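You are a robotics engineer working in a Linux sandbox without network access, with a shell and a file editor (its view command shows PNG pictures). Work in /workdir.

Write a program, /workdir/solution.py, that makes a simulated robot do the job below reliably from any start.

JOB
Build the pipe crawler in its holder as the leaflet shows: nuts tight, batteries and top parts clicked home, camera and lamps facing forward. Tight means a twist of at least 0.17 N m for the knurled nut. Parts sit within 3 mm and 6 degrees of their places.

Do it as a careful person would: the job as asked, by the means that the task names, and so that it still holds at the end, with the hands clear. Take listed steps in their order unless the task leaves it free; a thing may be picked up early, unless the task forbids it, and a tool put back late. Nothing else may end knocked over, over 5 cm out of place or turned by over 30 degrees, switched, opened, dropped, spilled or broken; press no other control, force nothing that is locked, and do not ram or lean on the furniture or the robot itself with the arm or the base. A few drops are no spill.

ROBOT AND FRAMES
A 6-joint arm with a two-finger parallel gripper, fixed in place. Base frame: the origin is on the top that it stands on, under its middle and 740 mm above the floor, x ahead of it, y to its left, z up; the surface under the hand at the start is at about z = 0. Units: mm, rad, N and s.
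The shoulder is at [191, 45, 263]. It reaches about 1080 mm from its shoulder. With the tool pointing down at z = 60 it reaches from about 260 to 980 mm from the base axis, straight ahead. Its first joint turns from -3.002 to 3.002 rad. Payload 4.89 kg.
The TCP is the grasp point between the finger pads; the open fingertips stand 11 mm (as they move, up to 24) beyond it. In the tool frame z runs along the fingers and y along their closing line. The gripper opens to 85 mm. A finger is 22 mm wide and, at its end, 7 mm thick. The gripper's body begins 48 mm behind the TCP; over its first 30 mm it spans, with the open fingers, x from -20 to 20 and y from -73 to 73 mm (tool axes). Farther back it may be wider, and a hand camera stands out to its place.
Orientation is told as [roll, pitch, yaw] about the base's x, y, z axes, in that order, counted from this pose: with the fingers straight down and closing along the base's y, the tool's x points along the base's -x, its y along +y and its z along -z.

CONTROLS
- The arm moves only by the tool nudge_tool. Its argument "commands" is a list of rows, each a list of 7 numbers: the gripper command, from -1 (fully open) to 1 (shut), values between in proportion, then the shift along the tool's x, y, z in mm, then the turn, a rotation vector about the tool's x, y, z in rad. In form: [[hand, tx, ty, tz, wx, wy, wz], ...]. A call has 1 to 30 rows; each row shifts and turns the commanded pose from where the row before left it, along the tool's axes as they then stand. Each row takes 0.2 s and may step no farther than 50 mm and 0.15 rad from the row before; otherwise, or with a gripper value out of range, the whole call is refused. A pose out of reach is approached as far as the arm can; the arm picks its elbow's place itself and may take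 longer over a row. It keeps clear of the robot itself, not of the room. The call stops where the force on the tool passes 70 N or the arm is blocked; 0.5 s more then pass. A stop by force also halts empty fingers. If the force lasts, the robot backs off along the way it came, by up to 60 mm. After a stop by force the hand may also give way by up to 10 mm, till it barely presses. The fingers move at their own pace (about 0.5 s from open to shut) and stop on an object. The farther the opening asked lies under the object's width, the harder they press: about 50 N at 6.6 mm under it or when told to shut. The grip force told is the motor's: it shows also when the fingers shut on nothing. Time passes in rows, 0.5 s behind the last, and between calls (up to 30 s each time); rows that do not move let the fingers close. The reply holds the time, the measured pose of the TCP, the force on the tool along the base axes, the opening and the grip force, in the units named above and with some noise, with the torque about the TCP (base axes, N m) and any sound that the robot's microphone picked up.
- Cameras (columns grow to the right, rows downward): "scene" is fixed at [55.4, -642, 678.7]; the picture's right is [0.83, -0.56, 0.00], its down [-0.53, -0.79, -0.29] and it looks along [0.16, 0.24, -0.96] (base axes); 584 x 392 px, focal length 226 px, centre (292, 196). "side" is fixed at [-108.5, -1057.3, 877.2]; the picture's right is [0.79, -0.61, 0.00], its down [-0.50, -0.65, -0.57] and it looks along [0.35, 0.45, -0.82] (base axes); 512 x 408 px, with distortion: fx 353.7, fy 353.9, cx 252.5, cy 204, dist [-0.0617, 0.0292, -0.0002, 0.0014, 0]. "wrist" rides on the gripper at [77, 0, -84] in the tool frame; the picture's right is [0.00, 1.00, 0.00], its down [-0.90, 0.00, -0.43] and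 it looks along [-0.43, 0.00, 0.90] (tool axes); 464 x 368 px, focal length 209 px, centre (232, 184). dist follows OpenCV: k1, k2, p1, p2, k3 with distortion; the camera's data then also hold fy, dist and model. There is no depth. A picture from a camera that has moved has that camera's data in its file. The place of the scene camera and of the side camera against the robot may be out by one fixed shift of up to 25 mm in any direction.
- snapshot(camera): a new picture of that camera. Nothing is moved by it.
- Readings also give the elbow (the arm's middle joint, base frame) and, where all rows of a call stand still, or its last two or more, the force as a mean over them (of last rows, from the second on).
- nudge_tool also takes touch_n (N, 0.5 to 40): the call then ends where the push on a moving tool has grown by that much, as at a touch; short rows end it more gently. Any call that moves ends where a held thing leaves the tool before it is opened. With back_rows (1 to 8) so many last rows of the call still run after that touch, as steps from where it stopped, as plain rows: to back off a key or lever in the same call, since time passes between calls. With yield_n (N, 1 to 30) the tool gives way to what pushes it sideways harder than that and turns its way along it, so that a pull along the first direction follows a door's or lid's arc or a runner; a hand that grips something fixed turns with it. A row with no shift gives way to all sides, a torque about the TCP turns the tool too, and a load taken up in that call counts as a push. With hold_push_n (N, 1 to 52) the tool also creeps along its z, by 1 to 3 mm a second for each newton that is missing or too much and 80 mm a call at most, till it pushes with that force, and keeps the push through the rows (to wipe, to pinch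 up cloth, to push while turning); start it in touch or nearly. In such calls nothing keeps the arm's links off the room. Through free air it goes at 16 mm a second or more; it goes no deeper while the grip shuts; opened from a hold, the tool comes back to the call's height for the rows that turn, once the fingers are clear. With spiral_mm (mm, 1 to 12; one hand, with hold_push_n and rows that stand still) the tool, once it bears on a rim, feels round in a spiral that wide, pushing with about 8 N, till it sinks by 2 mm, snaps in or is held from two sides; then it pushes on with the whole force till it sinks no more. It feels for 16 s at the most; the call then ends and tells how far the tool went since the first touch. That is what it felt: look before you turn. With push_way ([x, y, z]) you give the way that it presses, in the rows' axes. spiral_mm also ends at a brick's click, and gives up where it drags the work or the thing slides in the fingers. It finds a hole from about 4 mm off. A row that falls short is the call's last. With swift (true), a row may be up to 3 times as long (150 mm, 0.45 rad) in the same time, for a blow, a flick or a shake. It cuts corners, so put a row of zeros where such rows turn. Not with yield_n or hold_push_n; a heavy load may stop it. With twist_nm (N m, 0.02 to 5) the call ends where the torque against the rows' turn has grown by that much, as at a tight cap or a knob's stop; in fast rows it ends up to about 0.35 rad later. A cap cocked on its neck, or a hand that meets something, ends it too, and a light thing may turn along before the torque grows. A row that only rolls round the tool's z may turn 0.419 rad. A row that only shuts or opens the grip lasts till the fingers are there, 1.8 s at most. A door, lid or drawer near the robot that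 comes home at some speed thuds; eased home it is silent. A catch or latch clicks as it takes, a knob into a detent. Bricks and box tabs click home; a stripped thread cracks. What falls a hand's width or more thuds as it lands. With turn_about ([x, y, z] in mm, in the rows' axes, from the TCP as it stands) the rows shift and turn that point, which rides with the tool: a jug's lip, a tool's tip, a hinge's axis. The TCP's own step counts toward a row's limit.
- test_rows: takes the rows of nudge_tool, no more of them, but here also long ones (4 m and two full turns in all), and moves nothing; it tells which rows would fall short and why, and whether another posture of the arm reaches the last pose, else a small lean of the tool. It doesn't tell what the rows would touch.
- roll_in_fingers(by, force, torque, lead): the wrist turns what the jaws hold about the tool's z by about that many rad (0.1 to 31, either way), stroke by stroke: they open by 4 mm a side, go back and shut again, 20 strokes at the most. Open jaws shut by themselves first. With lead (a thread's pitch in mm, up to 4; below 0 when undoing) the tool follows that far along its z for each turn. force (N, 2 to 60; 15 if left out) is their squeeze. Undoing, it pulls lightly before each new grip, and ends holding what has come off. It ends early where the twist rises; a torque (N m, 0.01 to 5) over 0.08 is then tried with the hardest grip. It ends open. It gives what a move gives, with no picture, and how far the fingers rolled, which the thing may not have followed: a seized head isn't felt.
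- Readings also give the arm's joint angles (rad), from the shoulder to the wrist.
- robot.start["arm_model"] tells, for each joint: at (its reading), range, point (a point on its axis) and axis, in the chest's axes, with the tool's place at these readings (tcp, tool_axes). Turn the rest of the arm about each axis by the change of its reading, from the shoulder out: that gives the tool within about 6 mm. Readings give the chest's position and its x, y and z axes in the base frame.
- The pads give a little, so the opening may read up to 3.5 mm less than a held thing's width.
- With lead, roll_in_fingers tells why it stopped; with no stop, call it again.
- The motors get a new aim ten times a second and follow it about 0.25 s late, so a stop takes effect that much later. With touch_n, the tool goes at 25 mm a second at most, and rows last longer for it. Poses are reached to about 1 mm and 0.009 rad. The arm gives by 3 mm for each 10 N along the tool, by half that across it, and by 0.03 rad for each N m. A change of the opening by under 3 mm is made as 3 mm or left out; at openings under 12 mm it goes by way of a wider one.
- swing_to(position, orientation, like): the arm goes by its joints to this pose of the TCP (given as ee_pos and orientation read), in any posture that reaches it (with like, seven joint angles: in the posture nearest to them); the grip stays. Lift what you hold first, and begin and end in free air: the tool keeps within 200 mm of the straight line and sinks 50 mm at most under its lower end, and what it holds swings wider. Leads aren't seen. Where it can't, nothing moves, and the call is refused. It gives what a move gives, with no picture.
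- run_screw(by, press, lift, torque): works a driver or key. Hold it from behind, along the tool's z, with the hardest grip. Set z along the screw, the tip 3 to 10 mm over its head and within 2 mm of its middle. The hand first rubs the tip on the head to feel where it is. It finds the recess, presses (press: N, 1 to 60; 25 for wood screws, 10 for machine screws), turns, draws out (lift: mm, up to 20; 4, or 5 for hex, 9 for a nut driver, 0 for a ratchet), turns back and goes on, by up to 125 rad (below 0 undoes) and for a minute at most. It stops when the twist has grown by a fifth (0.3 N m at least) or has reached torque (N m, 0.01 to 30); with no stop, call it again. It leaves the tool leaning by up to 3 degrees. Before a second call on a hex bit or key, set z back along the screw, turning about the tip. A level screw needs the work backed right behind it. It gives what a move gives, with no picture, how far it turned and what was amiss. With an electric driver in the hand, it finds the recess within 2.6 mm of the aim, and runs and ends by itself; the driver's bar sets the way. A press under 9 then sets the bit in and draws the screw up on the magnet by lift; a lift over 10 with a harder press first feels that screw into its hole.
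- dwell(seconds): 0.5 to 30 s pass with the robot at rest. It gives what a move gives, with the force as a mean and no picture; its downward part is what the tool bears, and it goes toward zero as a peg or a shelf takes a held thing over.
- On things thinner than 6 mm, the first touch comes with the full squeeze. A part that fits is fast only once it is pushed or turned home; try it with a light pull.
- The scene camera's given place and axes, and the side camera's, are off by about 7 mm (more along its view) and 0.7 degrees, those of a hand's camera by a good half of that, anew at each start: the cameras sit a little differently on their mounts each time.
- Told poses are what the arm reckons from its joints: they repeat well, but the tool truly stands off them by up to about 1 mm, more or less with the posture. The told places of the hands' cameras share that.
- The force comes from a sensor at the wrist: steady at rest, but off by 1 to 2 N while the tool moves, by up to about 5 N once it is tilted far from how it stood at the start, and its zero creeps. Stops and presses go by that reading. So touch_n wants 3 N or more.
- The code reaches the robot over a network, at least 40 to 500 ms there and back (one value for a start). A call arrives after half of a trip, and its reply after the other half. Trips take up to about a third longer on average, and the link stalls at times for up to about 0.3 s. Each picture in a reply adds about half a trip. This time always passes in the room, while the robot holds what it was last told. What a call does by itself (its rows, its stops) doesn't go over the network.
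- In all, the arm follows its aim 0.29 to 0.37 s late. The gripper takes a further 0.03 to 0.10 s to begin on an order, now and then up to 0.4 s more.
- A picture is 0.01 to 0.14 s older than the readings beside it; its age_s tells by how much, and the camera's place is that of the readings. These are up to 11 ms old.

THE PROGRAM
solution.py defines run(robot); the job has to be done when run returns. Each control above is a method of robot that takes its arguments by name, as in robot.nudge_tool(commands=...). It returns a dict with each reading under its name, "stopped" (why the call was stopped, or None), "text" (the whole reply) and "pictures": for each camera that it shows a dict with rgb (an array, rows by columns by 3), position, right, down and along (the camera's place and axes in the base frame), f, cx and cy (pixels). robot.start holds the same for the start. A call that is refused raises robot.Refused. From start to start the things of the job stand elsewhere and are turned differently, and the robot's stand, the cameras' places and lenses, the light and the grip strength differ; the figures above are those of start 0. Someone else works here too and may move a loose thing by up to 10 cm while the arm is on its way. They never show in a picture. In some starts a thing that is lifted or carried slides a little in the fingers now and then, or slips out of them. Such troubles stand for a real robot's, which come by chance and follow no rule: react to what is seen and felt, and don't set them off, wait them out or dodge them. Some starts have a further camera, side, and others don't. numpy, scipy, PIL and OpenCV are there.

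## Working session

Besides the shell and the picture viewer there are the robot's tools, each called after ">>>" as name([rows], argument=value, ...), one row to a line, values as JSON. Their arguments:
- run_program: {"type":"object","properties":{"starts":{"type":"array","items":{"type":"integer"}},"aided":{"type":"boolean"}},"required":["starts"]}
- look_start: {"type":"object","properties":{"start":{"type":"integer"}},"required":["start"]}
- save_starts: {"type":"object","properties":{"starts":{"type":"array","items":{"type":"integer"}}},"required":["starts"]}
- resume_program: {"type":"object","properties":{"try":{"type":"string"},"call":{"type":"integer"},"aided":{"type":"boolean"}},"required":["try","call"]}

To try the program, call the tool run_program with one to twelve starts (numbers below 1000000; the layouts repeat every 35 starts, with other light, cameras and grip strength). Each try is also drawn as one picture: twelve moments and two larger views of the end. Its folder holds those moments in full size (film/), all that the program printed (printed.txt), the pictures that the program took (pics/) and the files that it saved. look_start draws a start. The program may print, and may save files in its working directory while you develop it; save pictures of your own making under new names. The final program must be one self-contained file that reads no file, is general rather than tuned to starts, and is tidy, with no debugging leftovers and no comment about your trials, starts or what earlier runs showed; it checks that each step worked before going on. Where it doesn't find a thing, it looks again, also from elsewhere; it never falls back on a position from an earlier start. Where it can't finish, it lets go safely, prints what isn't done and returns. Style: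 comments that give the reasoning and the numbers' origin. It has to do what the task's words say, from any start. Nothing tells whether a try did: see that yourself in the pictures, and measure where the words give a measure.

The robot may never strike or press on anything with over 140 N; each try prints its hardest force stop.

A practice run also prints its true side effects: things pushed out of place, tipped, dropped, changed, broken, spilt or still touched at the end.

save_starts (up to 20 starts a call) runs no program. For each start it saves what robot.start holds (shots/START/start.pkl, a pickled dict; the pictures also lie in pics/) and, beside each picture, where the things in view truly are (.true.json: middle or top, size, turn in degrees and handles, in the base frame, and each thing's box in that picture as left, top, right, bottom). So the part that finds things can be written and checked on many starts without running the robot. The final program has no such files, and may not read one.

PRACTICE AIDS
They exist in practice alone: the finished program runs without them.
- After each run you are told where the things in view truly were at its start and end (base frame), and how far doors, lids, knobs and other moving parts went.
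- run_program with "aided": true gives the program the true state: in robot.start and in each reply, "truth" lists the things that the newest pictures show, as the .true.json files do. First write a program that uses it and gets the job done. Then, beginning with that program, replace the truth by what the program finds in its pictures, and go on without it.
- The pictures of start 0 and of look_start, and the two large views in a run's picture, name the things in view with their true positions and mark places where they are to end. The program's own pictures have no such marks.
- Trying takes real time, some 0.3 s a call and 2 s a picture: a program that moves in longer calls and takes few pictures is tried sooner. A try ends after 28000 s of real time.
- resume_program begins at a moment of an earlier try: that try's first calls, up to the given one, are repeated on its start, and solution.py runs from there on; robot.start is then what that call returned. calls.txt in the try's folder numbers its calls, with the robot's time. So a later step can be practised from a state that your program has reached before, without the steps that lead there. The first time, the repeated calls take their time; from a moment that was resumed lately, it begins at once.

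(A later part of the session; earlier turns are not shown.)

```bash
cd /workdir/dev; cat src/30_arm.py src/55_hand.py
```

```text
# -------------------------------------------------------------------------------------- the arm

def fingertip(gap):
    """How far the fingertips stand beyond the TCP: they swing on 57.5 mm links, from 11 to 24."""
    return np.sqrt(57.5 ** 2 - (gap / 2 - 5.5) ** 2) - 33


def finger_solids(gap):
    """Pad, finger back, knuckle and the two links of each finger, as 8 corners in the tool frame."""
    y, z = gap / 2, fingertip(gap)

    def bar(half_x, y_from, z_from, y_to, z_to):
        return np.array([(x, span[side], level) for x in (-half_x, half_x) for side in (0, 1)
                         for span, level in ((y_from, z_from), (y_to, z_to))])

    finger = [box(11, (y, y + 7), (z - 38, z)),
              bar(8, (y + 7, y + 15), z - 38, (y + 7, y + 12), z - 10),
              box(14, (y + 1, y + 16), (z - 52, z - 37)),
              bar(20, (6, 21), -78, (y + 1, y + 15), z - 39),
              bar(14, (30, 73), -78 + (85 - gap) / 4, (y + 10, y + 33), z - 45)]
    return [solid * (1, side, 1) for solid in finger for side in BOTH]


def lattice(corners, spacing):
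    """Points all over the faces of a solid whose 8 corners come in the order of box()."""
    corners = corners.reshape(2, 2, 2, 3)
    counts = [int(np.linalg.norm(np.diff(corners, axis=k), axis=-1).max() / spacing) + 2
              for k in range(3)]
    weights = [np.linspace((1, 0), (0, 1), count) for count in counts]
    outer = np.ones(counts, bool)
    outer[1:-1, 1:-1, 1:-1] = False
    return np.einsum("ai,bj,ck,ijkn->abcn", *weights, corners)[outer]


def as_balls(points, radius=0.0):
    return np.c_[points, np.full(len(points), radius)]


def move_balls(pose, balls):
    return np.c_[apply(pose, balls[:, :3]), balls[:, 3]]


@functools.lru_cache(maxsize=None)
def finger_balls(gap):
    return as_balls(np.vstack([lattice(solid, 9) for solid in finger_solids(gap)]))


# The gripper's body and the camera on its arm, in the tool frame, with some 5 mm to spare.
BODY_BALLS = np.vstack([as_balls(lattice(box(16, 30, (-75, -52)), 12), 4),
                        as_balls(lattice(box(8, 60, (-88, -78)), 12), 12),
                        as_balls(np.linspace((0, 0, -100), (0, 0, -290), 10), 46),
                        as_balls(lattice(box((66, 98), 14, (-112, -84)), 12), 12),
                        as_balls(np.linspace((80, 0, -115), (40, 0, -145), 4), 20)])


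class Arm:
    """Closed-form kinematics, in the posture of the start: elbow up, wrist behind the tool."""

    def __init__(self, start):
        model = start["arm_model"]
        first, shoulder, _, elbow, wrist, bend, flange = np.array(model["point"])
        across, along_link = np.array(model["axis"])[[1, 5]]
        self.origin = first + start["chest position"]
        self.upper = np.linalg.norm(np.cross(elbow - shoulder, across))
        self.fore = np.linalg.norm(np.cross(wrist - elbow, across))
        self.offset = (flange - first) @ across
        self.link = (bend - flange) @ along_link
        self.tool = (model["tcp"] - bend) @ model["axis"][6]

    def polar(self, point):
        x, y = point[:2] - self.origin[:2]
        return np.hypot(x, y), np.arctan2(y, x)

    def solve(self, pose):
        """The six joint angles for a tool pose, or None."""
        crossing = pose[:3, 3] - self.tool * pose[:3, 2]
        radius, bearing = self.polar(crossing)
        if radius < self.offset + 60:
            return None
        pan = bearing - np.arcsin(self.offset / radius)
        cos, sin = np.cos(pan), np.sin(pan)
        axes = np.array([[cos, sin, 0], [-sin, cos, 0], [0, 0, 1]]) @ pose[:3, :3]
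        lean = np.arctan2(axes[0, 2], -axes[2, 2])
        link = np.array([np.cos(lean), 0, np.sin(lean)])
        out = np.sqrt(radius ** 2 - self.offset ** 2) - self.link * link[0]
        up = crossing[2] - self.origin[2] - self.link * link[2]
        bent = (out ** 2 + up ** 2 - self.upper ** 2 - self.fore ** 2) / (2 * self.upper * self.fore)
        elbow, bend = np.arccos(np.clip([bent, axes[1, 2]], -1, 1))
        lift = np.arctan2(out, up) - np.arctan2(self.fore * np.sin(elbow), self.upper + self.fore * bent)
        roll = np.arctan2(link @ axes[:, 1], -link @ axes[:, 0])
        joints = np.array([pan, lift, elbow, lift + elbow + lean, bend, roll])
        # The joints' ranges, cut where the arm is stretched, folded onto itself or singular.
        low, high = (-2.9, -0.35, 0.07, -0.3, 0.3, -3.0), (2.9, 1.9, 2.72, 3.9, 2.75, 3.0)
        return joints if np.all(joints > low) and np.all(joints < high) else None

    def links(self, joints):
        """The elbow, the forearm's end, and the two wrist joints, turned back to the first joint's zero."""
        _, lift, elbow, wrist = joints[:4]
        lean = wrist - lift - elbow
        knee = self.upper * np.array([np.sin(lift), 0, np.cos(lift)])
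        end = knee + self.fore * np.array([np.sin(lift + elbow), 0, np.cos(lift + elbow)])
        beside = end + self.offset * Y
        return knee, end, beside, beside + self.link * np.array([np.cos(lean), 0, np.sin(lean)])

    def pose(self, joints):
        pan, lift, elbow, wrist, bend, roll = joints
        return (shift(*self.origin) @ turn(pan * Z) @ shift(*self.links(joints)[3])
                @ turn((lift + elbow - wrist) * Y) @ turn((np.pi / 2 - bend) * X)
                @ turn(np.pi * Y) @ turn(roll * Z) @ shift(z=self.tool))

    def balls(self, joints):
        """The upper arm and the forearm, and the wrist, as two sets of balls (x, y, z, radius).

        The wrist's housings stand out past its axes by up to 80 mm, and no sensor feels for them.
        """
        knee, end, beside, crossing = self.links(joints)
        side, turned = self.offset * Y, shift(*self.origin) @ turn(joints[0] * Z)
        shares = np.linspace(0, 1, 10)[:, None]
        rods = [move_balls(turned, as_balls(a + shares * (b - a), radius)) for a, b, radius in (
            (side, knee + side, 62), (knee, end, 48), (end - 25 * Y, beside, 56),
            (end, end + 40 * unit(end - knee), 56), (beside + 60 * unit(beside - crossing), crossing, 56))]
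        return np.vstack(rods[:2]), np.vstack(rods[2:])


# --------------------------------------------------------------------------------------- moving

GIVE = np.array([0.15, 0.15, 0.3])      # mm for each N along the tool's axes, as given for the arm


def paced(poses, step=46.0):
    """One pose for each row, along the line through these poses, with a gentle start and end."""
    marks = np.cumsum([0] + [max(distance(a, b) / step, angle_between(a, b) / 0.14, 1e-9)
                             for a, b in zip(poses, poses[1:])])
    for count in itertools.count(1):
        sizes = np.minimum(1, 0.4 * np.minimum(np.arange(count) + 1, count - np.arange(count)))
        if sizes.sum() >= marks[-1]:
            break
    places = np.interp(np.cumsum(sizes) / sizes.sum() * marks[-1], marks, np.arange(len(poses)))
    legs = np.minimum(places.astype(int), len(poses) - 2)
    return [blend(poses[leg], poses[leg + 1], place - leg) for leg, place in zip(legs, places)]


class Hand:
    """Moves the tool along poses, and keeps the newest readings."""

    def __init__(self, robot):
        self.robot = robot
        self.opening, self.aim = 85.0, None
        self.held = 0.0     # the gap at which the fingers took hold of what they carry
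        self.snaps = 0      # how many catches have been heard
        self.tare = 0.0     # what the force sensor read for z when the hand was last in free air
        self.read(robot.start)

    def read(self, reply):
        self.reply, self.gap, self.stopped = reply, reply["finger_gap"], reply["stopped"] or ""
        self.snaps += any(line.startswith("heard") and "snap" in line for line in reply["text"].splitlines())
        self.joints = np.delete(reply["joint angles"], 2)       # the third of the seven is idle
        self.pose = shift(*reply["ee_pos"])
        self.pose[:3, :3] = Rotation.from_euler("xyz", reply["orientation"]).as_matrix() * (-1, 1, -1)
        # Rows count from the robot's aim, which it does not tell. What was last asked for and what
        # it reads are each within half a millimetre of that; their mean is nearer still.
        near = self.aim is not None and distance(self.aim, self.pose) < 1.5 and (
            angle_between(self.aim, self.pose) < 0.012)
        self.aim = blend(self.aim, self.pose, 0.5) if near else self.pose

    def call(self, control, **arguments):
        try:
            self.read(control(**arguments))
        except self.robot.Refused as refusal:
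            self.aim = self.pose
            raise Setback(f"the robot refused: {refusal}") from refusal
        if "blocked" in self.stopped:
            raise Setback(self.stopped)
        # The pads' give accounts for 3.5 mm at most.
        if self.held and (self.gap < self.held - 4 or "left the tool" in self.stopped):
            self.held = 0.0
            raise Setback("it slipped from the grip")

    def rows(self, poses, **options):
        """Runs one row for each pose; tells whether nothing stopped it."""
        for first in range(0, len(poses), 30):
            steps = [inverse(a) @ b for a, b in itertools.pairwise([self.aim, *poses[first:first + 30]])]
            self.aim = poses[first + len(steps) - 1]
            self.call(self.robot.nudge_tool, **options, commands=[
                [1 - self.opening / 42.5, *step[:3, 3].tolist(), *turn_vector(step).tolist()] for step in steps])
            if self.stopped:
                return False
        return True

    def go(self, *poses, step=46.0):
        """Through free air. The still row at the end lets the arm catch up before a picture."""
        if not self.rows(paced([self.aim, *poses], step) + [poses[-1]]) or distance(self.pose, poses[-1]) > 8:
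            raise Setback(f"the arm did not get there ({self.stopped})")
        self.tare = self.reply["contact_force"][2]

    def feel(self, *poses, force=8, step=5.0):
        """Slowly, ready to stop at a touch; tells whether it did."""
        return not self.rows(paced([self.aim, *poses], step), touch_n=force)

    def touch(self, pose):
        """As lightly as the sensor allows, and so slowly that the late stop adds only a few N."""
        return self.feel(pose, force=4, step=1.5)

    def grip(self, opening):
        self.held, self.opening = 0.0, float(np.clip(opening, 0, 85))
        self.rows([self.aim])

    def clasp(self):
        """Shuts the fingers; tells whether something is between them."""
        self.grip(0)
        self.held = self.gap * (self.gap > 4)
        return self.held > 0

    def press(self, force, seconds=1.0, **options):
        """Pushes along the tool with this force, and eases off."""
        if self.rows([self.aim] * round(seconds / 0.2), hold_push_n=force, **options):
            # The robot's aim now lies beyond the tool by what the arm has given.
            self.aim = self.pose @ shift(*-GIVE * (self.reply["contact_force"] @ self.pose[:3, :3]))
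            self.rows(paced([self.aim, self.pose], 10))

    def holds_fast(self):
        """A light pull. A part that is fast takes one end of the crawler along, which weighs 2.5 N or more."""
        start, raised = self.aim, shift(z=5) @ self.aim
        self.rows(paced([start, raised], 2) + [raised] * 3)
        pull = self.tare - self.reply["contact_force"][2]
        self.touch(start)
        return pull > 1.7

    def roll(self, **arguments):
        """Turns what is between the fingers, which open for each new stroke."""
        self.held = 0.0
        self.call(self.robot.roll_in_fingers, **arguments)

    def above(self, pose):
        return self.pose[2, 3] - pose[2, 3]

    def withdraw(self):
        self.go(*corridor(self.pose)[1::-1], step=25)
```

```bash
cd /workdir/dev; cat src/58_look.py; cat src/10_shapes.py
```

```text
# -------------------------------------------------------------------------------- looking round

# Places in the hull's frame, in a ring: from 230 mm above them the camera covers the work area twice.
RING = [(-135, 130), (-380, 130), (-380, -160), (-135, -160), (135, -160), (380, -160), (380, 130), (135, 130)]
PART_HEIGHT = 55    # of the antenna when it stands; only the wheels are a little higher


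def calibrated(guess, views):
    """The share of the hull's outline that fits, its pose, and the camera's error on the hand.

    Each view shows the hull shifted by that error, which turns with the hand; so views from
    several sides tell the two apart. That gets the fit near enough to settle on the right edges.
    """
    guesses = [guess @ turn(yaw * DEG * Z) for yaw in range(-3, 4)]
    matches = [Search([view], []).best(HULL_IN_HOLDER, guesses, 21, 3, UPRIGHT) for view in views]
    seen = [(view, match.pose[:3, 3]) for view, match in zip(views, matches) if match.score > LIKELY]
    if len(seen) < 3:
        return 0.0, guess, np.eye(4)
    rates = np.vstack([np.c_[X, Y, -view.pose[:3, :3]] for view, _ in seen])
    x, y, *error = np.linalg.lstsq(rates, np.concatenate([place for _, place in seen]), rcond=None)[0]
    for view in views:
        view.pose = view.pose @ shift(*error)
    hull = Thing(HULL, frame(best_of(matches).pose[:3, 1], Z, (x, y, 0)))
    share = fit(hull, views, reaches=(4, 3, 2, 1.5, 1.5), mounting=MOUNTING)
    return share, hull.pose, inverse(views[0].told) @ views[0].pose


class Lookout:
    """Takes the hand camera about, and keeps the planner's idea of the table up to date."""

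    def __init__(self, robot):
        self.robot, self.hand, self.arm = robot, Hand(robot), Arm(robot.start)
        self.plan = Planner(self.arm, self.hand.pose)
        self.crawler = self.plan.crawler
        self.work = self.hand.pose[:3, 3] * (1, 1, 0)       # the middle of the work, as far as known
        self.camera_error = np.eye(4)

    def travel(self, pose, part=None, grasp=None):
        """Through free air, with the part in the fingers or else with them wide open."""
        goal = self.arm.solve(pose)
        if goal is None:
            raise Setback("out of reach")
        if part is None:
            self.hand.opening = 85
        load = NO_LOAD if part is None else load_balls(part.shape, grasp)
        self.hand.go(*self.plan.route(self.hand.joints, goal, max(self.hand.gap, self.hand.opening), load, part), pose)

    def view(self, picture, error=np.eye(4)):
        robot = [Thing(gripper_shape(round(self.hand.gap)), self.hand.pose), Thing(STAND, np.eye(4))]
        return ColourView(picture, self.work, error, robot, self.plan.things())

    def look(self):
        return self.view(self.robot.snapshot(camera="wrist")["pictures"]["wrist"], self.camera_error)

    def look_from(self, poses):
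        """The views from those of the tool poses that the hand can get to."""
        views = []
        for pose in poses:
            if pose is not None:
                with contextlib.suppress(Setback):
                    self.travel(pose)
                    views.append(self.look())
        return views

    def look_round(self, point, away, sides):
        """Views of a point from several sides, beginning with the one that the camera is on."""
        return self.look_from([self.plan.viewpoint(point, away, apply(turn(2 * np.pi * k / sides * Z), self.hand.pose[:3, 0]))
                               for k in range(sides)])

    def sweep(self, facing=None):
        """Views of the whole work area."""
        return self.look_from(self.plan.viewpoint(apply(self.crawler.pose, np.array([x, y, 0])), 230, facing)
                              for x, y in RING)

    # ------------------------------------------------------------------------ the first survey

    def survey(self):
        self.find_hull()
        self.find_surroundings()
        self.calibrate()
        self.plan.visited += [apply(self.crawler.pose, np.array([x, y, 0])) for x, y in RING]
        self.plan.loose = [Part(kind) for kind, _ in STEPS]
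        for facing in (None, unit(self.work)):
            if any(part.pose is None for part in self.plan.loose):
                self.name_parts(self.sweep(facing), self.plan.loose)
        self.plan.on_table += [part.middle for part in self.plan.loose if part.pose is not None]

    def find_hull(self):
        """The fixed camera suggests where the hull is, else the hand's; a look from above decides."""
        def overviews():
            yield self.view(self.robot.start["pictures"]["scene"])
            for way in (X, Y, -X, -Y):
                yield from self.look_from([self.plan.viewpoint(self.work + 80 * way, 400, -way)])

        for overview in overviews():
            guesses = ranked(Search([overview], []).upright(HULL_IN_HOLDER, self.work, 550, 6), FAINT)
            self.hand.go(shift(z=max(0, self.plan.clutter + 75 - self.hand.pose[2, 3])) @ self.hand.pose)
            for guess in guesses[:2]:
                place = guess.pose[:3, 3]
                self.plan.visited.append(place)
                for view in self.look_from([self.plan.viewpoint(place, 340)]):
                    match = best_of(Search([view], []).upright(HULL_IN_HOLDER, place, 120, 2))
                    if match.score > LIKELY:
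                        self.crawler.pose, self.work = match.pose, match.pose[:3, 3]
                        self.plan.on_table = list(apply(match.pose, np.vstack([np.zeros(3), box(250, 230, 0)])))
                        return
                self.plan.visited.pop()
        raise Impasse("the hull is nowhere to be seen")

    def find_surroundings(self):
        """The leaflet stands behind the work, and the crawler faces to its right as it does on the leaflet."""
        hull, views = self.crawler.pose, []
        places = [hull @ turn(half * np.pi * Z) @ shift(y=200) @ turn(yaw * DEG * Z)
                  for half in (0, 1) for yaw in range(-12, 13, 6)]
        for height in (self.plan.clutter + 70, self.plan.clutter + 150):
            # The camera sees 48 degrees to each side; leaning by 20 more takes in the leaflet's top.
            views += self.look_from(hull @ shift(z=height) @ turn(side * lean * DEG * X) @ frame(side * Y, -Z, np.zeros(3))
                                    for side in BOTH for lean in (-20, 20))
            search = Search(views, self.plan.things(), on_bench=False)
            leaflet = best_of(search.best(LEAFLET, poses, 380, 20) for poses in (places[:5], places[5:]))
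            if leaflet.score > LIKELY:
                break
        if leaflet.score < FAINT:
            raise Impasse("the leaflet is nowhere to be seen")
        if apply(inverse(hull), leaflet.pose[:3, 3])[1] < 0:
            self.crawler.pose = hull @ turn(np.pi * Z)
        self.plan.fixed.append(Thing(LEAFLET, leaflet.pose))
        bins = ranked(Search(views, self.plan.things(), on_bench=False).upright(BIN, self.work, 900, 2), FAINT)
        self.plan.fixed += [Thing(WALL, leaflet.pose), *[Thing(BIN, match.pose) for match in bins[:1]]]
        self.plan.clutter = PART_HEIGHT

    def calibrate(self):
        """Finds the hull's exact pose and the camera's true place on the hand together."""
        for away in (120, 160, 140):
            views = self.look_round(self.work + HULL_TOP * Z, away, 4)
            share, pose, error = calibrated(self.crawler.pose, views)
            if share > 0.5:
                self.crawler.pose, self.camera_error = pose, error
                return
        raise Impasse("the hull can't be measured")

    def name_parts(self, views, parts):
        """Shares out the matches, the clearest first: a motor's black side would also pass for a lamp.

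        Two like parts that lie close show as one patch; the second shows once the first is known.
        """
        for _ in range(3):
            missing = collections.Counter(part.kind for part in parts if part.pose is None)
            search = Search(views, self.plan.things())
            offers = [(match, kind) for kind, count in missing.items()
                      for match in ranked(search.near(kind, self.work, 650, count + 3), LIKELY)]
            for match, kind in sorted(offers, key=lambda offer: -offer[0].score):
                part = next((part for part in parts if part.kind is kind and part.pose is None), None)
                if part and not any(Thing(kind.shape, match.pose).overlaps(thing) for thing in self.plan.things()):
                    part.pose = match.pose
            if not offers:
                return

    # ----------------------------------------------------------------------------- single parts

    def locate(self, part, least):
        """Measures the part from where the hand is; tells whether it scores that much."""
        search, poses = Search([self.look()], self.plan.things(part)), [part.pose]
        if len(part.kind.twins) == 1 and stands(part.pose):
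            # Only a lens or a peg tells its front from its back, and it would fit either way round.
            # So this look, the closest, decides between the two without favour.
            poses.append(part.pose @ turn(np.pi * Z))
        expected, other = search.best(part.shape, poses, 8, 2), search.at(part.kind, part.middle)
        match = other if other.score > max(LIKELY, expected.score + SCATTER) else expected
        if match.score < LIKELY:
            # Bright metal takes on the colours round it, but keeps its edges.
            outline = Thing(part.shape, part.pose)
            match = best_of([match, Match(fit(outline, search.views, others=search.others), outline.pose)])
        if match.score > least:
            part.pose = match.pose
        return match.score > least

    def study(self, part, place, reach):
        """The best Match about a place, from close by and from three sides."""
        search = Search(self.look_round(place, 70 + reach, 3), self.plan.things(part))
        match = best_of(search.near(part.kind, place, reach, 2))
        if match.score < CERTAIN:
            leaning = search.anyhow(part.kind, place, reach)
            match = leaning if leaning.score > match.score + 2 * SCATTER else match
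        return match

    def follow_others(self, views):
        """A part that falls may knock others away. Those that no longer show in their places are sought anew."""
        moved = []
        for part in self.plan.loose:
            if part.pose is not None:
                search = Search(views, self.plan.things(part))
                seeing = [view for view in views if search.shown(part, view) > 0.7]
                if seeing and search.likeness(part, seeing, shifts_within(8, 2)).max() < ABSENT:
                    part.lose(part.middle)
                    moved.append(part)
        self.name_parts(views, moved)

    def leads(self, part):
        """Places at which a lost part may be, each with a reach: ever farther from where it last was."""
        def likeliest(views, around, reach):
            self.follow_others(views)
            search = Search(views, self.plan.things(part))
            seeds = search.seeds(part.shape, around, reach, 5, (part.shape.radius / 2, COVER_TOP))
            return [(seed, 60) for seed in sorted(seeds, key=lambda seed: -search.at(part.kind, seed).score)[:2]]

        if part.last_place is not None:
            yield from likeliest(self.look_round(part.last_place * (1, 1, 0), 230, 2), part.last_place, 260)
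        for side in BOTH:
            yield apply(self.crawler.pose, np.array([side * STUD_X, 0, HULL_TOP])), 110
        for facing in (None, unit(self.work)):
            yield from likeliest(self.sweep(facing), self.work, 750)

    def find(self, part):
        """Looks for a part that is lost."""
        best = NO_MATCH
        for place, reach in self.leads(part):
            best = best_of([best, self.study(part, place, reach)])
            if best.score > LIKELY:
                break
        if best.score < FAINT:
            raise Impasse(f"the {part.kind.name} is nowhere to be seen")
        part.pose = best.pose


# --------------------------------------------------------------------------------------- shapes

BLACK, METAL, YELLOW, ORANGE, RED, GREEN, BLUE, PRINT, PAPER, BENCH = range(10)


def box(x, y, z, rounding=0.0):
    """Corner points of a box. A span is (from, to), or one number for that much to each side."""
    spans = np.array([(-s, s) if np.isscalar(s) else s for s in (x, y, z)], float)
    signs = np.array(list(itertools.product((-1, 1), repeat=3)))
    half = (spans[:, 1] - spans[:, 0])[None] / 2
    if rounding:
        arcs = [v for v in itertools.product(range(3), repeat=3) if sum(v) == 2]
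        half = half - rounding + rounding * unit(np.array(arcs, float))
    return spans.mean(1) + (signs[:, None] * half).reshape(-1, 3)


def rod(axis, span, radius, at=(0, 0), end_radius=None, sides=16):
    """Corner points of a cylinder or cone along the x, y or z axis (0, 1 or 2)."""
    angles = np.arange(sides) * 2 * np.pi / sides
    circle = np.c_[np.cos(angles), np.sin(angles)]
    return np.vstack([np.insert(circle * r + at, axis, level, axis=1)
                      for level, r in zip(span, (radius, end_radius or radius))])


class Shape:
    """A union of convex solids, each given as (colour, corner points).

    Marks (holes, pockets, print) are solids that stand 0.2 mm proud of the face that bears them:
    so they show their outline and colour like any other solid. They are no obstacles.
    Solids whose numbers are given as faint stand against their own colour; no edge is expected of them.
    """

    def __init__(self, solids, marks=(), faint=()):
        self.solids, self.marks = list(solids), list(marks)
        self.colours = np.array([colour for colour, _ in [*solids, *marks]])
        planes, edges, volumes = [], [], []
        for number, (_, points) in enumerate([*solids, *marks]):
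            hull = ConvexHull(points)
            volumes.append(hull.volume * (number < len(solids)))
            planes.append(np.unique(hull.equations.round(4), axis=0))
            normals = hull.equations[:, :3]
            for face, corner in np.ndindex(hull.neighbors.shape):
                other = hull.neighbors[face, corner]
                if face < other and normals[face] @ normals[other] < 0.9999 and number not in faint:
                    ends = points[np.delete(hull.simplices[face], corner)]
                    edges.append([*ends, normals[face], normals[other]])
        self.planes = np.vstack(planes).astype(np.float32)
        self.first_plane = np.cumsum([0] + [len(p) for p in planes[:-1]])
        self.edges = np.array(edges)
        self.points = np.vstack([points for _, points in solids])
        self.boxes = np.array([[[bound(points, 0)] for _, points in solids] for bound in (np.min, np.max)])
        self.low, self.high = self.points.min(0), self.points.max(0)
        self.middle = (self.low + self.high) / 2
        self.radius = np.linalg.norm(self.points - self.middle, axis=1).max()
        bulk = np.bincount(self.colours, volumes)
        self.main_colours = np.flatnonzero(bulk > bulk.max() / 5)
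        self.core = np.vstack([(points + points.mean(0)) / 2 for (_, points), volume in zip(solids, volumes)
                               if volume > max(volumes) / 5])

    def joined(self, other, pose):
        """This shape with another one fixed to it in this pose."""
        return Shape(*[own + [(colour, apply(pose, points)) for colour, points in added]
                       for own, added in ((self.solids, other.solids), (self.marks, other.marks))])

    def hit(self, eye, rays):
        """For each ray from the eye: how many ray lengths to the first solid, and its colour."""
        room = -(self.planes[:, :3] @ eye + self.planes[:, 3]).astype(np.float32)[:, None]
        rate = self.planes[:, :3] @ rays.T.astype(np.float32) + np.float32(1e-9)
        crossing = room / rate
        enter = np.maximum.reduceat(np.where(rate < 0, crossing, 0), self.first_plane)
        leave = np.minimum.reduceat(np.where(rate > 0, crossing, np.inf), self.first_plane)
        enter[enter >= leave] = np.inf
        depth = enter.min(0)
        return depth, np.where(np.isfinite(depth), self.colours[enter.argmin(0)], -1)

    def outline(self, eye, spacing):
        """Points on the contours and creases that the eye sees, and the edges' directions there."""
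        start, end, left, right = self.edges.transpose(1, 0, 2)
        seen_left, seen_right = ((eye - start) * left).sum(1) > 0, ((eye - start) * right).sum(1) > 0
        crease = (left * right).sum(1) < 0.55
        shown = (seen_left ^ seen_right) | (seen_left & crease)
        start, way = start[shown], (end - start)[shown]
        lengths = np.linalg.norm(way, axis=1)
        ends = np.cumsum(lengths)
        along = np.arange(spacing / 2, lengths.sum(), spacing)
        edge = np.searchsorted(ends, along)
        points = start[edge] + way[edge] * (1 - (ends[edge] - along) / lengths[edge])[:, None]
        free = self.hit(eye, points - eye)[0] > 1 - 0.15 / np.linalg.norm(points - eye, axis=1)
        return points[free], unit(way[edge][free])

    def clearance(self, points):
        """A lower bound of each point's distance from the shape; below 0 inside it.

        Close by it goes by the faces' planes, which errs on the safe side round a corner: so no corner
        slips between the points of a 14 mm lattice. Farther off, the solids' boxes tell more nearly.
        """
        heights = self.planes[:, :3] @ points.T + self.planes[:, 3:]
        heights = np.maximum.reduceat(heights, self.first_plane)[:len(self.solids)]
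        off_box = np.linalg.norm(points - np.clip(points, *self.boxes), axis=2)
        return np.where(off_box > 14, np.maximum(heights, off_box), heights).min(0)


# The kit's dimensions, by photogrammetry with the hand camera. Each part's frame is as it sits
# in the crawler: x forward, z up, the origin in the middle of its foot (an axle's: on its axis).
BOTH = (-1, 1)
AXLE_X, STUD_X, BATTERY_X = 79, 60, 37
AXLE_Z, POCKET_FLOOR, HULL_TOP, COVER_TOP, STUD_TOP, MAST_TOP = 38, 27, 44, 72, 82, 112
LAMP_X, LAMP_Y, ANTENNA_X = 94, 16, -94
PEG = 7

# The hull's and the holder's origin is on the table.
HULL_SOLIDS = [(METAL, box(110, 29, (22, HULL_TOP))),
               *[(METAL, rod(2, (HULL_TOP, STUD_TOP), 2.9, (s * STUD_X, 0), sides=10)) for s in BOTH]]
HULL_POCKETS = [(METAL, box((x - half, x + half), y, (40, HULL_TOP + 0.2))) for x, half, y in [
    (0, 17.8, 18.8), *[(s * BATTERY_X, 12.8, 18.8) for s in BOTH],
    *[(s * AXLE_X, half, y) for s in BOTH
      for half, y in ((11.8, 18.8), (4.8, (-28.8, -18.8)), (4.8, (18.8, 28.8)))]]]
HOLDER_SOLIDS = [(BLACK, box(50, 60, (0, 3))), (BLACK, box(115, 17, (0, 30)))]
HULL = Shape(HULL_SOLIDS, HULL_POCKETS)
HULL_IN_HOLDER = Shape(HULL_SOLIDS + HOLDER_SOLIDS, HULL_POCKETS)
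AXLE = Shape([*[(BLACK, rod(1, (32 * s, 48 * s), 33, sides=24)) for s in BOTH],
              (METAL, rod(1, (-33, 33), 4, sides=10)), (YELLOW, rod(1, (-5.9, 5.9), 8.8))],
             [(YELLOW, rod(1, (31.6 * s, 48.4 * s), 18.8)) for s in BOTH])
MOTOR = Shape([(BLACK, box(16.8, 17.9, (0, 24))), (METAL, rod(0, (-17, 17), 12, (0, 25)))])
BATTERY = Shape([(BLUE, box(12, 17.9, (0.3, 36.9)))],
                [(PRINT, box(12.2, 11.5, (27.5, 33))), (PRINT, box(12.2, 9.5, (18.5, 24)))])
COVER = Shape([(YELLOW, box(109.8, 29, (0, 27.8))), (BLACK, box(6.8, 6.8, (27.8, 34.8))),
               *[(BLACK, box(3.8, 3.8, (27.8, 34.8)) + (x, y, 0))
                 for x, y in ((ANTENNA_X, 0), (LAMP_X, LAMP_Y), (LAMP_X, -LAMP_Y))]],
              [(BLACK, rod(2, (20, 28), 3.8, (s * STUD_X, 0), sides=12)) for s in BOTH])
NUT = Shape([(RED, rod(2, (5.2, 15.2), 12.7, sides=24)), (RED, rod(2, (0, 5.2), 7, sides=16))],
            [(BLACK, rod(2, (-0.2, 15.4), 3.2, sides=12))], faint=[1])
MAST = Shape([(METAL, box(13.8, 13.8, (0, 13.8))), (METAL, box(8.6, 8.6, (13.8, 39.8))),
              (BLACK, box(4.8, 4.8, (39.8, 47.3)))], [(BLACK, box(7.4, 7.4, (-0.2, 5)))])
HEAD = Shape([(GREEN, box(14, 14, (0, 9.1))), (GREEN, box((-20, 16), 16, (9.1, 40), 3.3)),
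              (BLACK, rod(0, (16, 24.8), 11.9, (0, 25)))], [(BLACK, box(5.5, 5.5, (-0.2, 5)))])
LAMP = Shape([(BLACK, box(10, 10, (0, 9))), (BLACK, box(10, 10, (7, 27.7), 1.5)),
              (METAL, rod(0, (10, 14), 7.4, (0, 18.5)))], [(BLACK, box(4.5, 4.5, (-0.2, 5)))])
ANTENNA = Shape([(ORANGE, box(10.9, 10.9, (0, 9))), (ORANGE, rod(2, (9, 14), 10.7)),
                 (ORANGE, rod(2, (14, 18), 10.7, end_radius=6)),
                 (ORANGE, rod(2, (17, 55.5), 5.9, end_radius=4.9, sides=12))],
                [(BLACK, box(4.5, 4.5, (-0.2, 5)))])
# What is only kept clear of. The leaflet leans back by 27 degrees; its origin is on its lower edge.
LEAFLET = Shape([(PAPER, apply(turn(-27 * DEG * X), box(210, (0, 2), (0, 297))))])
WALL = Shape([(METAL, box(2000, (190, 900), (0, 2000)))])
BIN = Shape([(RED, box(75, 118, (0, 125)))])
STAND = Shape([(BLACK, box((-130, 152), (-212, 145), (0, 100))),
               (BLACK, rod(2, (100, 330), 78, (60, 0))), (BLACK, rod(2, (100, 1200), 36, (-90, -160)))])
```

```bash
cd /workdir/dev; cat src/40_find.py
```

```text
# ------------------------------------------------------------------------------- finding things

# A pixel's tone is the logarithm of its brightness, of red over green and of green over blue, each
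# taken against the bench in the same picture: that cancels the light and the camera's colour cast.
# The ranges hold some 95 % of each material's pixels in sample pictures of the kit.
TONES = np.array([[1 / 3, 1, 0], [1 / 3, -1, 1], [1 / 3, 0, -1]], np.float32)
PALETTE = {BLACK: ((-9, -0.9), (-0.12, 0.16), (-0.32, 0.4)),
           METAL: ((-0.9, 9), (-0.1, 0.06), (-0.22, -0.02)),
           YELLOW: ((-0.95, 9), (0.05, 0.3), (0.33, 9)),
           ORANGE: ((-9, 9), (0.4, 0.72), (0.22, 0.9)),
           RED: ((-9, 9), (0.62, 9), (-0.25, 0.12)),
           GREEN: ((-1.5, 0), (-0.5, -0.2), (-0.14, 0.12)),
           BLUE: ((-9, -0.25), (-0.7, -0.12), (-9, -0.42)),
           PRINT: ((0, 9), (-0.35, -0.08), (-0.48, -0.22)),
           PAPER: ((-0.3, 9), (-0.09, 0.02), (-0.16, -0.06)),
           BENCH: ((-0.65, 0.35), (-0.035, 0.045), (-0.03, 0.04))}
BEIGE = np.array([0.075, 0.15])     # the bench's own two ratios; a colour cast shifts them by up to 0.07


class ColourView(View):
    """A view that knows how well each pixel agrees with each colour, from 0 to 1."""

    def __init__(self, picture, work, error=np.eye(4), robot=(), things=()):
        super().__init__(picture, error, robot)
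        self.layers = {}
        tones = np.log(cv2.GaussianBlur(self.rgb, (0, 0), 0.6) + 12) @ TONES    # 12 damps the grain in the dark
        tones -= self.bench_tone(tones, work, things)
        tones[..., 2] += 0.065 * np.clip(tones[..., 0], -0.8, 0.4)              # shade is a little yellower
        self.colours = np.zeros((len(PALETTE), *tones.shape[:2]), np.float32)
        for colour, ranges in PALETTE.items():
            low, high = np.array(ranges, np.float32).T
            blur = np.float32((0.2, 0.03, 0.03) if colour in (BENCH, PAPER) else (0.2, 0.07, 0.07))
            self.colours[colour] = np.exp(-(((tones - np.clip(tones, low, high)) / blur) ** 2).sum(-1))
        self.colours[:BENCH] *= 1 - self.colours[BENCH]
        self.colours[PAPER] = np.delete(self.colours, (METAL, BENCH), 0).max(0)  # with the kit printed on it
        self.strange = 1 - cv2.dilate(self.colours[BENCH], np.ones((5, 5)))      # colours bleed by 2 pixels

    def pixel_grid(self, step):
        return np.mgrid[:self.size[1]:step, :self.size[0]:step][::-1].transpose(1, 2, 0)

    def bench_tone(self, tones, work, things):
        """The commonest beige among the pixels that may show the table round the work."""
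        pixels, tones = self.pixel_grid(5).reshape(-1, 2), tones[::5, ::5].reshape(-1, 3)
        rays = self.rays(pixels)
        spots = self.eye - rays * self.eye[2] / np.minimum(rays[:, 2:], -0.01)
        weights = (np.exp(-((spots - work) ** 2).sum(1) / 400 ** 2 - ((tones[:, 1:] - BEIGE) ** 2).sum(1) / 0.1 ** 2)
                   * np.isinf(self.nearest(pixels, things)) * ramp(tones[:, 0], 3.7, 4.3) + 1e-12)
        counts, *bins = np.histogram2d(*tones[:, 1:].T, 60, np.c_[BEIGE - 0.15, BEIGE + 0.15], weights=weights)
        peak = np.unravel_index(cv2.GaussianBlur(counts, (0, 0), 3).argmax(), counts.shape)
        weights *= np.exp(-((tones[:, 1:] - (bins[0][peak[0]], bins[1][peak[1]])) ** 2).sum(1) / 0.03 ** 2) + 1e-12
        return np.average(tones, axis=0, weights=weights).astype(np.float32)

    def known(self, things):
        """The depth and colour of the robot and these things, at every second pixel."""
        grid = self.pixel_grid(2)
        depth, colour = np.full(grid.shape[:2], np.inf, np.float32), np.full(grid.shape[:2], -1)
        for thing in [*self.robot, *things]:
            key = thing.shape, thing.pose.tobytes()
            if key not in self.layers:
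                rays = self.rays(grid.reshape(-1, 2))
                near = np.flatnonzero(self.passes(rays, thing))
                layer = np.full((len(rays), 2), 1e6, np.float32)
                layer[near] = np.transpose(thing.hit(self.eye, rays[near]))
                layer[np.isinf(layer[:, 0])] = 1e6
                # One cell more all round takes in the blurred rim.
                layer = layer.reshape(grid.shape)
                layer = np.where(layer < 1e6, layer, cv2.erode(layer, np.ones((3, 3))))
                covered = np.nonzero(layer[..., 0] < 1e6)
                self.layers[key] = covered, *layer[covered].T
            covered, depths, colours = self.layers[key]
            colour[covered] = np.where(depths < depth[covered], colours, colour[covered])
            depth[covered] = np.minimum(depths, depth[covered])
        return depth, colour

    def tell(self, points, colours, known):
        """How well each point shows its colour, how strange it looks, and whether the picture can tell.

        It can't where a known thing hides the point, or lies behind it and may look the same.
        """
        pixels = self.project(points)
        column, row = np.moveaxis(np.clip(pixels + 0.5, 0, self.size - 1).astype(int), -1, 0)
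        depth, behind = self.depth(points), known[1][row // 2, column // 2]
        telling = (self.frames(pixels) & (depth > 20) & (depth < known[0][row // 2, column // 2])
                   & (behind != colours) & (behind != PAPER) & ((behind != METAL) | (colours != BLACK)))
        strange = self.strange[row, column] * (behind < 0)
        return self.colours[colours, row, column] * telling, strange * telling, telling

    def samples(self, thing, count=400):
        """Points all over the thing as it shows from here and in a ring round it, with its colours."""
        ahead = thing.middle - self.eye
        plane = frame(thing.pose[:3, np.abs(ahead @ thing.pose[:3, :3] / np.ptp(thing.shape.points, axis=0)).argmin()],
                      ahead, self.eye)
        corners = apply(inverse(plane) @ thing.pose, thing.shape.points)
        corners = corners[:, :2] / np.maximum(corners[:, 2:], 0.3 * np.linalg.norm(ahead))
        low, high = corners.min(0), corners.max(0)
        cell = np.sqrt((high - low).prod() / count)
        ring = round(np.sqrt(count) / 10)
        grid = np.meshgrid(*[np.arange(a - (ring - 0.5) * cell, b + ring * cell, cell) for a, b in zip(low, high)], 1)
        rays = np.concatenate(grid, axis=-1) @ plane[:3, :3].T
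        layer = np.transpose(thing.hit(self.eye, rays.reshape(-1, 3))).reshape(*rays.shape[:2], 2)
        inside = np.isfinite(layer[..., 0])
        layer = np.where(inside[..., None], layer, 1e6).astype(np.float32)
        for _ in range(ring):
            layer = np.where(layer < 1e6, layer, cv2.erode(layer, np.ones((3, 3))))
        used = layer[..., 0] < 1e6
        return self.eye + rays[used] * layer[used][:, :1], layer[used][:, 1].astype(int), inside[used]


Match = collections.namedtuple("Match", "score pose")
NO_MATCH, NO_SHIFT = Match(0.0, None), np.zeros((1, 3))
# A thing that is there scores 0.55 to 0.9, a look-alike under 0.5 as a rule, bare bench under 0.2.
ABSENT, FAINT, LIKELY, CERTAIN = 0.08, 0.35, 0.52, 0.68
SCATTER = 0.04      # by how much one reading of the pictures has to beat a likelier one
UNUSUAL = 0.03      # what a reading loses for an unlikely side up; three views tell a nut's sides apart by 0.06


def best_of(matches):
    return max(matches, key=lambda match: match.score, default=NO_MATCH)


def ranked(matches, least):
    return sorted((match for match in matches if match.score > least), key=lambda match: -match.score)


def shifts_within(span, step, rising=False):
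    """A level disc of shifts, or a ball."""
    steps = np.arange(-round(span / step), round(span / step) + 1) * step
    shifts = np.array(list(itertools.product(steps, steps, steps if rising else [0])))
    return shifts[np.linalg.norm(shifts, axis=1) < span + step / 2]


class Search:
    """Looks for shapes in some views, among the things that are already known."""

    def __init__(self, views, others, on_bench=True):
        self.views, self.others, self.on_bench = views, others, on_bench
        self.known = {view: view.known(others) for view in views}

    def likeness(self, thing, views, shifts=NO_SHIFT, count=400):
        """For each shift of the thing: how well its colours fill its outline, less how far they spill over.

        A rim that is neither bench nor a known thing counts as half a spill: that rules out the floor.
        The tenth of a view that the sums start from drags a mostly hidden thing down.
        """
        filled, seen, spilt, seen_round = np.array([[0], [0.1], [0.05], [0.1]]) * np.ones(len(shifts))
        for view in views:
            points, colours, inside = view.samples(thing, count)
            agrees, strange, telling = view.tell(points + shifts[:, None], colours, self.known[view])
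            body, rim = [cells / max(cells.sum(), 1) for cells in (inside, ~inside)]
            filled += agrees @ body
            seen += telling @ body
            spilt += np.maximum(agrees, strange * self.on_bench / 2) @ rim
            seen_round += telling @ rim
        return filled / seen - spilt / seen_round

    def shown(self, thing, view, shifts=NO_SHIFT):
        """The share of the thing on which the view can tell."""
        points, colours, inside = view.samples(thing)
        return view.tell(points + shifts[:, None], colours, self.known[view])[2][:, inside].mean()

    def seeds(self, shape, around, reach, count, heights):
        """The points within reach of a place at which a patch of the shape's colour and size stands out most."""
        steps = np.arange(-reach - 3 * shape.radius, reach + 3 * shape.radius, shape.radius / 8)
        peaks = []
        for height in heights:
            points = np.concatenate(np.meshgrid(around[0] + steps, around[1] + steps, height), axis=-1)
            sums = np.zeros((*points.shape[:2], 2), np.float32)
            for view in self.views:
                agrees, _, telling = np.max([view.tell(points, colour, self.known[view])
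                                             for colour in shape.main_colours], axis=0)
                sums += np.dstack([agrees, telling]) * (300 / np.linalg.norm(points - view.eye, axis=-1))[..., None] ** 4
            narrow, wide = [cv2.GaussianBlur(sums, (0, 0), width) for width in (3, 8)]
            patch = narrow[..., 0] / (narrow[..., 1] + wide[..., 1] / 5 + 1e-3) - wide[..., 0] / (wide[..., 1] + 1e-3)
            tops = ((patch == cv2.dilate(patch, np.ones((9, 9)))) & (patch > 0.04)
                    & (np.linalg.norm(points[..., :2] - around[:2], axis=-1) < reach))
            peaks += zip(patch[tops], points[tops])
        seeds = []
        for _, point in sorted(peaks, key=lambda peak: -peak[0]):
            if len(seeds) < count and all(np.linalg.norm(point - seed) > shape.radius for seed in seeds):
                seeds.append(point)
        return seeds

    def fits_in(self, thing):
        return not any(thing.overlaps(other) for other in self.others if isinstance(other, Part))

    def bears(self, thing):
        """Whether the table or a known thing holds it up, to within the 5 mm that a fit may be out."""
        lowest = apply(thing.pose, thing.shape.points)[:, 2].min()
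        skin = apply(thing.pose, lattice(box(*zip(thing.shape.low, thing.shape.high)), 6))
        return lowest > -5 and (lowest < 5 or any(other.clearance(skin).min() < 5 for other in self.others))

    def best(self, shape, poses, span, step, slack=ON_TABLE, doubt=lambda pose: 0):
        """The Match that explains the views best, among these poses shifted by up to span."""
        if not self.views:
            return NO_MATCH
        coarse, fine = [shifts_within(*sizes, slack is ANYHOW) for sizes in ((span, step), (0.7 * step, step / 3))]
        first = Thing(shape, poses[0])
        away = {view: np.linalg.norm(first.middle - view.eye) for view in self.views}
        merit = {view: self.shown(first, view, coarse) / away[view] for view in self.views}
        views = [view for view in sorted(merit, key=merit.get)[-3:] if merit[view] >= max(merit.values()) / 2]
        for shifts in (coarse, fine):
            scores = [self.likeness(Thing(shape, pose), views, shifts) - doubt(pose) for pose in poses]
            rough = ranked((Match(row.max(), shift(*shifts[row.argmax()]) @ pose)
                            for row, pose in zip(scores, poses)), -np.inf)
            poses = [match.pose for match in rough[:50]]
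        reach = max(3, *[step / 2 * view.focal / away[view] for view in views])
        found, tried = [], []
        for score, pose in rough:
            if len(tried) < 12 and score > max(0.1, rough[0].score - 0.15) and all(
                    angle_between(pose, other) > 0.6 for other in tried):
                tried.append(pose)
                thing = Thing(shape, pose)
                share = fit(thing, views, slack, others=self.others, reaches=np.geomspace(reach, 1.5, 5))
                likeness = self.likeness(thing, views, count=1600)[0]
                if self.fits_in(thing) and (slack is not ANYHOW or self.bears(thing)):
                    found.append(Match((2 * likeness + share) / 3 - doubt(pose), thing.pose))
        return best_of(found)

    def upright(self, shape, around, reach, count):
        """Matches of a long thing that stands on the table and looks the same from both ends."""
        turns = [turn(yaw * DEG * Z) for yaw in range(0, 180, 9)]
        return [self.best(shape, [shift(*seed[:2]) @ turned for turned in turns], shape.radius / 2, shape.radius / 10)
                for seed in self.seeds(shape, around, reach, count, [1.2 * shape.middle[2]])]

    def at(self, kind, place):
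        """The best Match of a part that rests on the table about this place, likeliest on its usual face."""
        poses = [shift(*place[:2]) @ turn(yaw * Z) @ kind.resting(up) for up in kind.ups for yaw in kind.yaws(up)]
        return self.best(kind.shape, poses, 0.8 * kind.shape.radius, kind.shape.radius / 6,
                         doubt=lambda pose: UNUSUAL * (pose[2, :3] @ kind.ups[0] < 0.9))

    def near(self, kind, around, reach, count):
        """Matches of a part on the table, at the likeliest places within reach of a point."""
        height = 1.3 * apply(kind.resting(kind.ups[0]), kind.shape.middle)[2]
        return [self.at(kind, seed) for seed in self.seeds(kind.shape, around, reach, count, [height])]

    def anyhow(self, kind, around, reach):
        """The best Match of a part that may lean or lie on something. It takes views from several sides."""
        shape, centred = kind.shape, shift(*-kind.shape.middle)
        match = best_of(self.best(shape, shift(*seed) @ kind.attitudes @ centred, 0.6 * shape.radius, shape.radius / 5, ANYHOW)
                        for seed in self.seeds(shape, around, reach, 3, range(15, 130, 15)))
        if match.pose is not None:
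            # A half turn leaves most outlines nearly as they are. What fell upright seldom ends on its head.
            flips = [match.pose @ inverse(centred) @ turn(np.pi * axis) @ centred for axis in (0 * X, X, Y, Z)]
            match = self.best(shape, flips, 8, 2, ANYHOW, doubt=lambda pose: UNUSUAL * (pose[2, 2] < -0.5))
        return match if match.pose is None else match._replace(pose=kind.plainest(match.pose))
```

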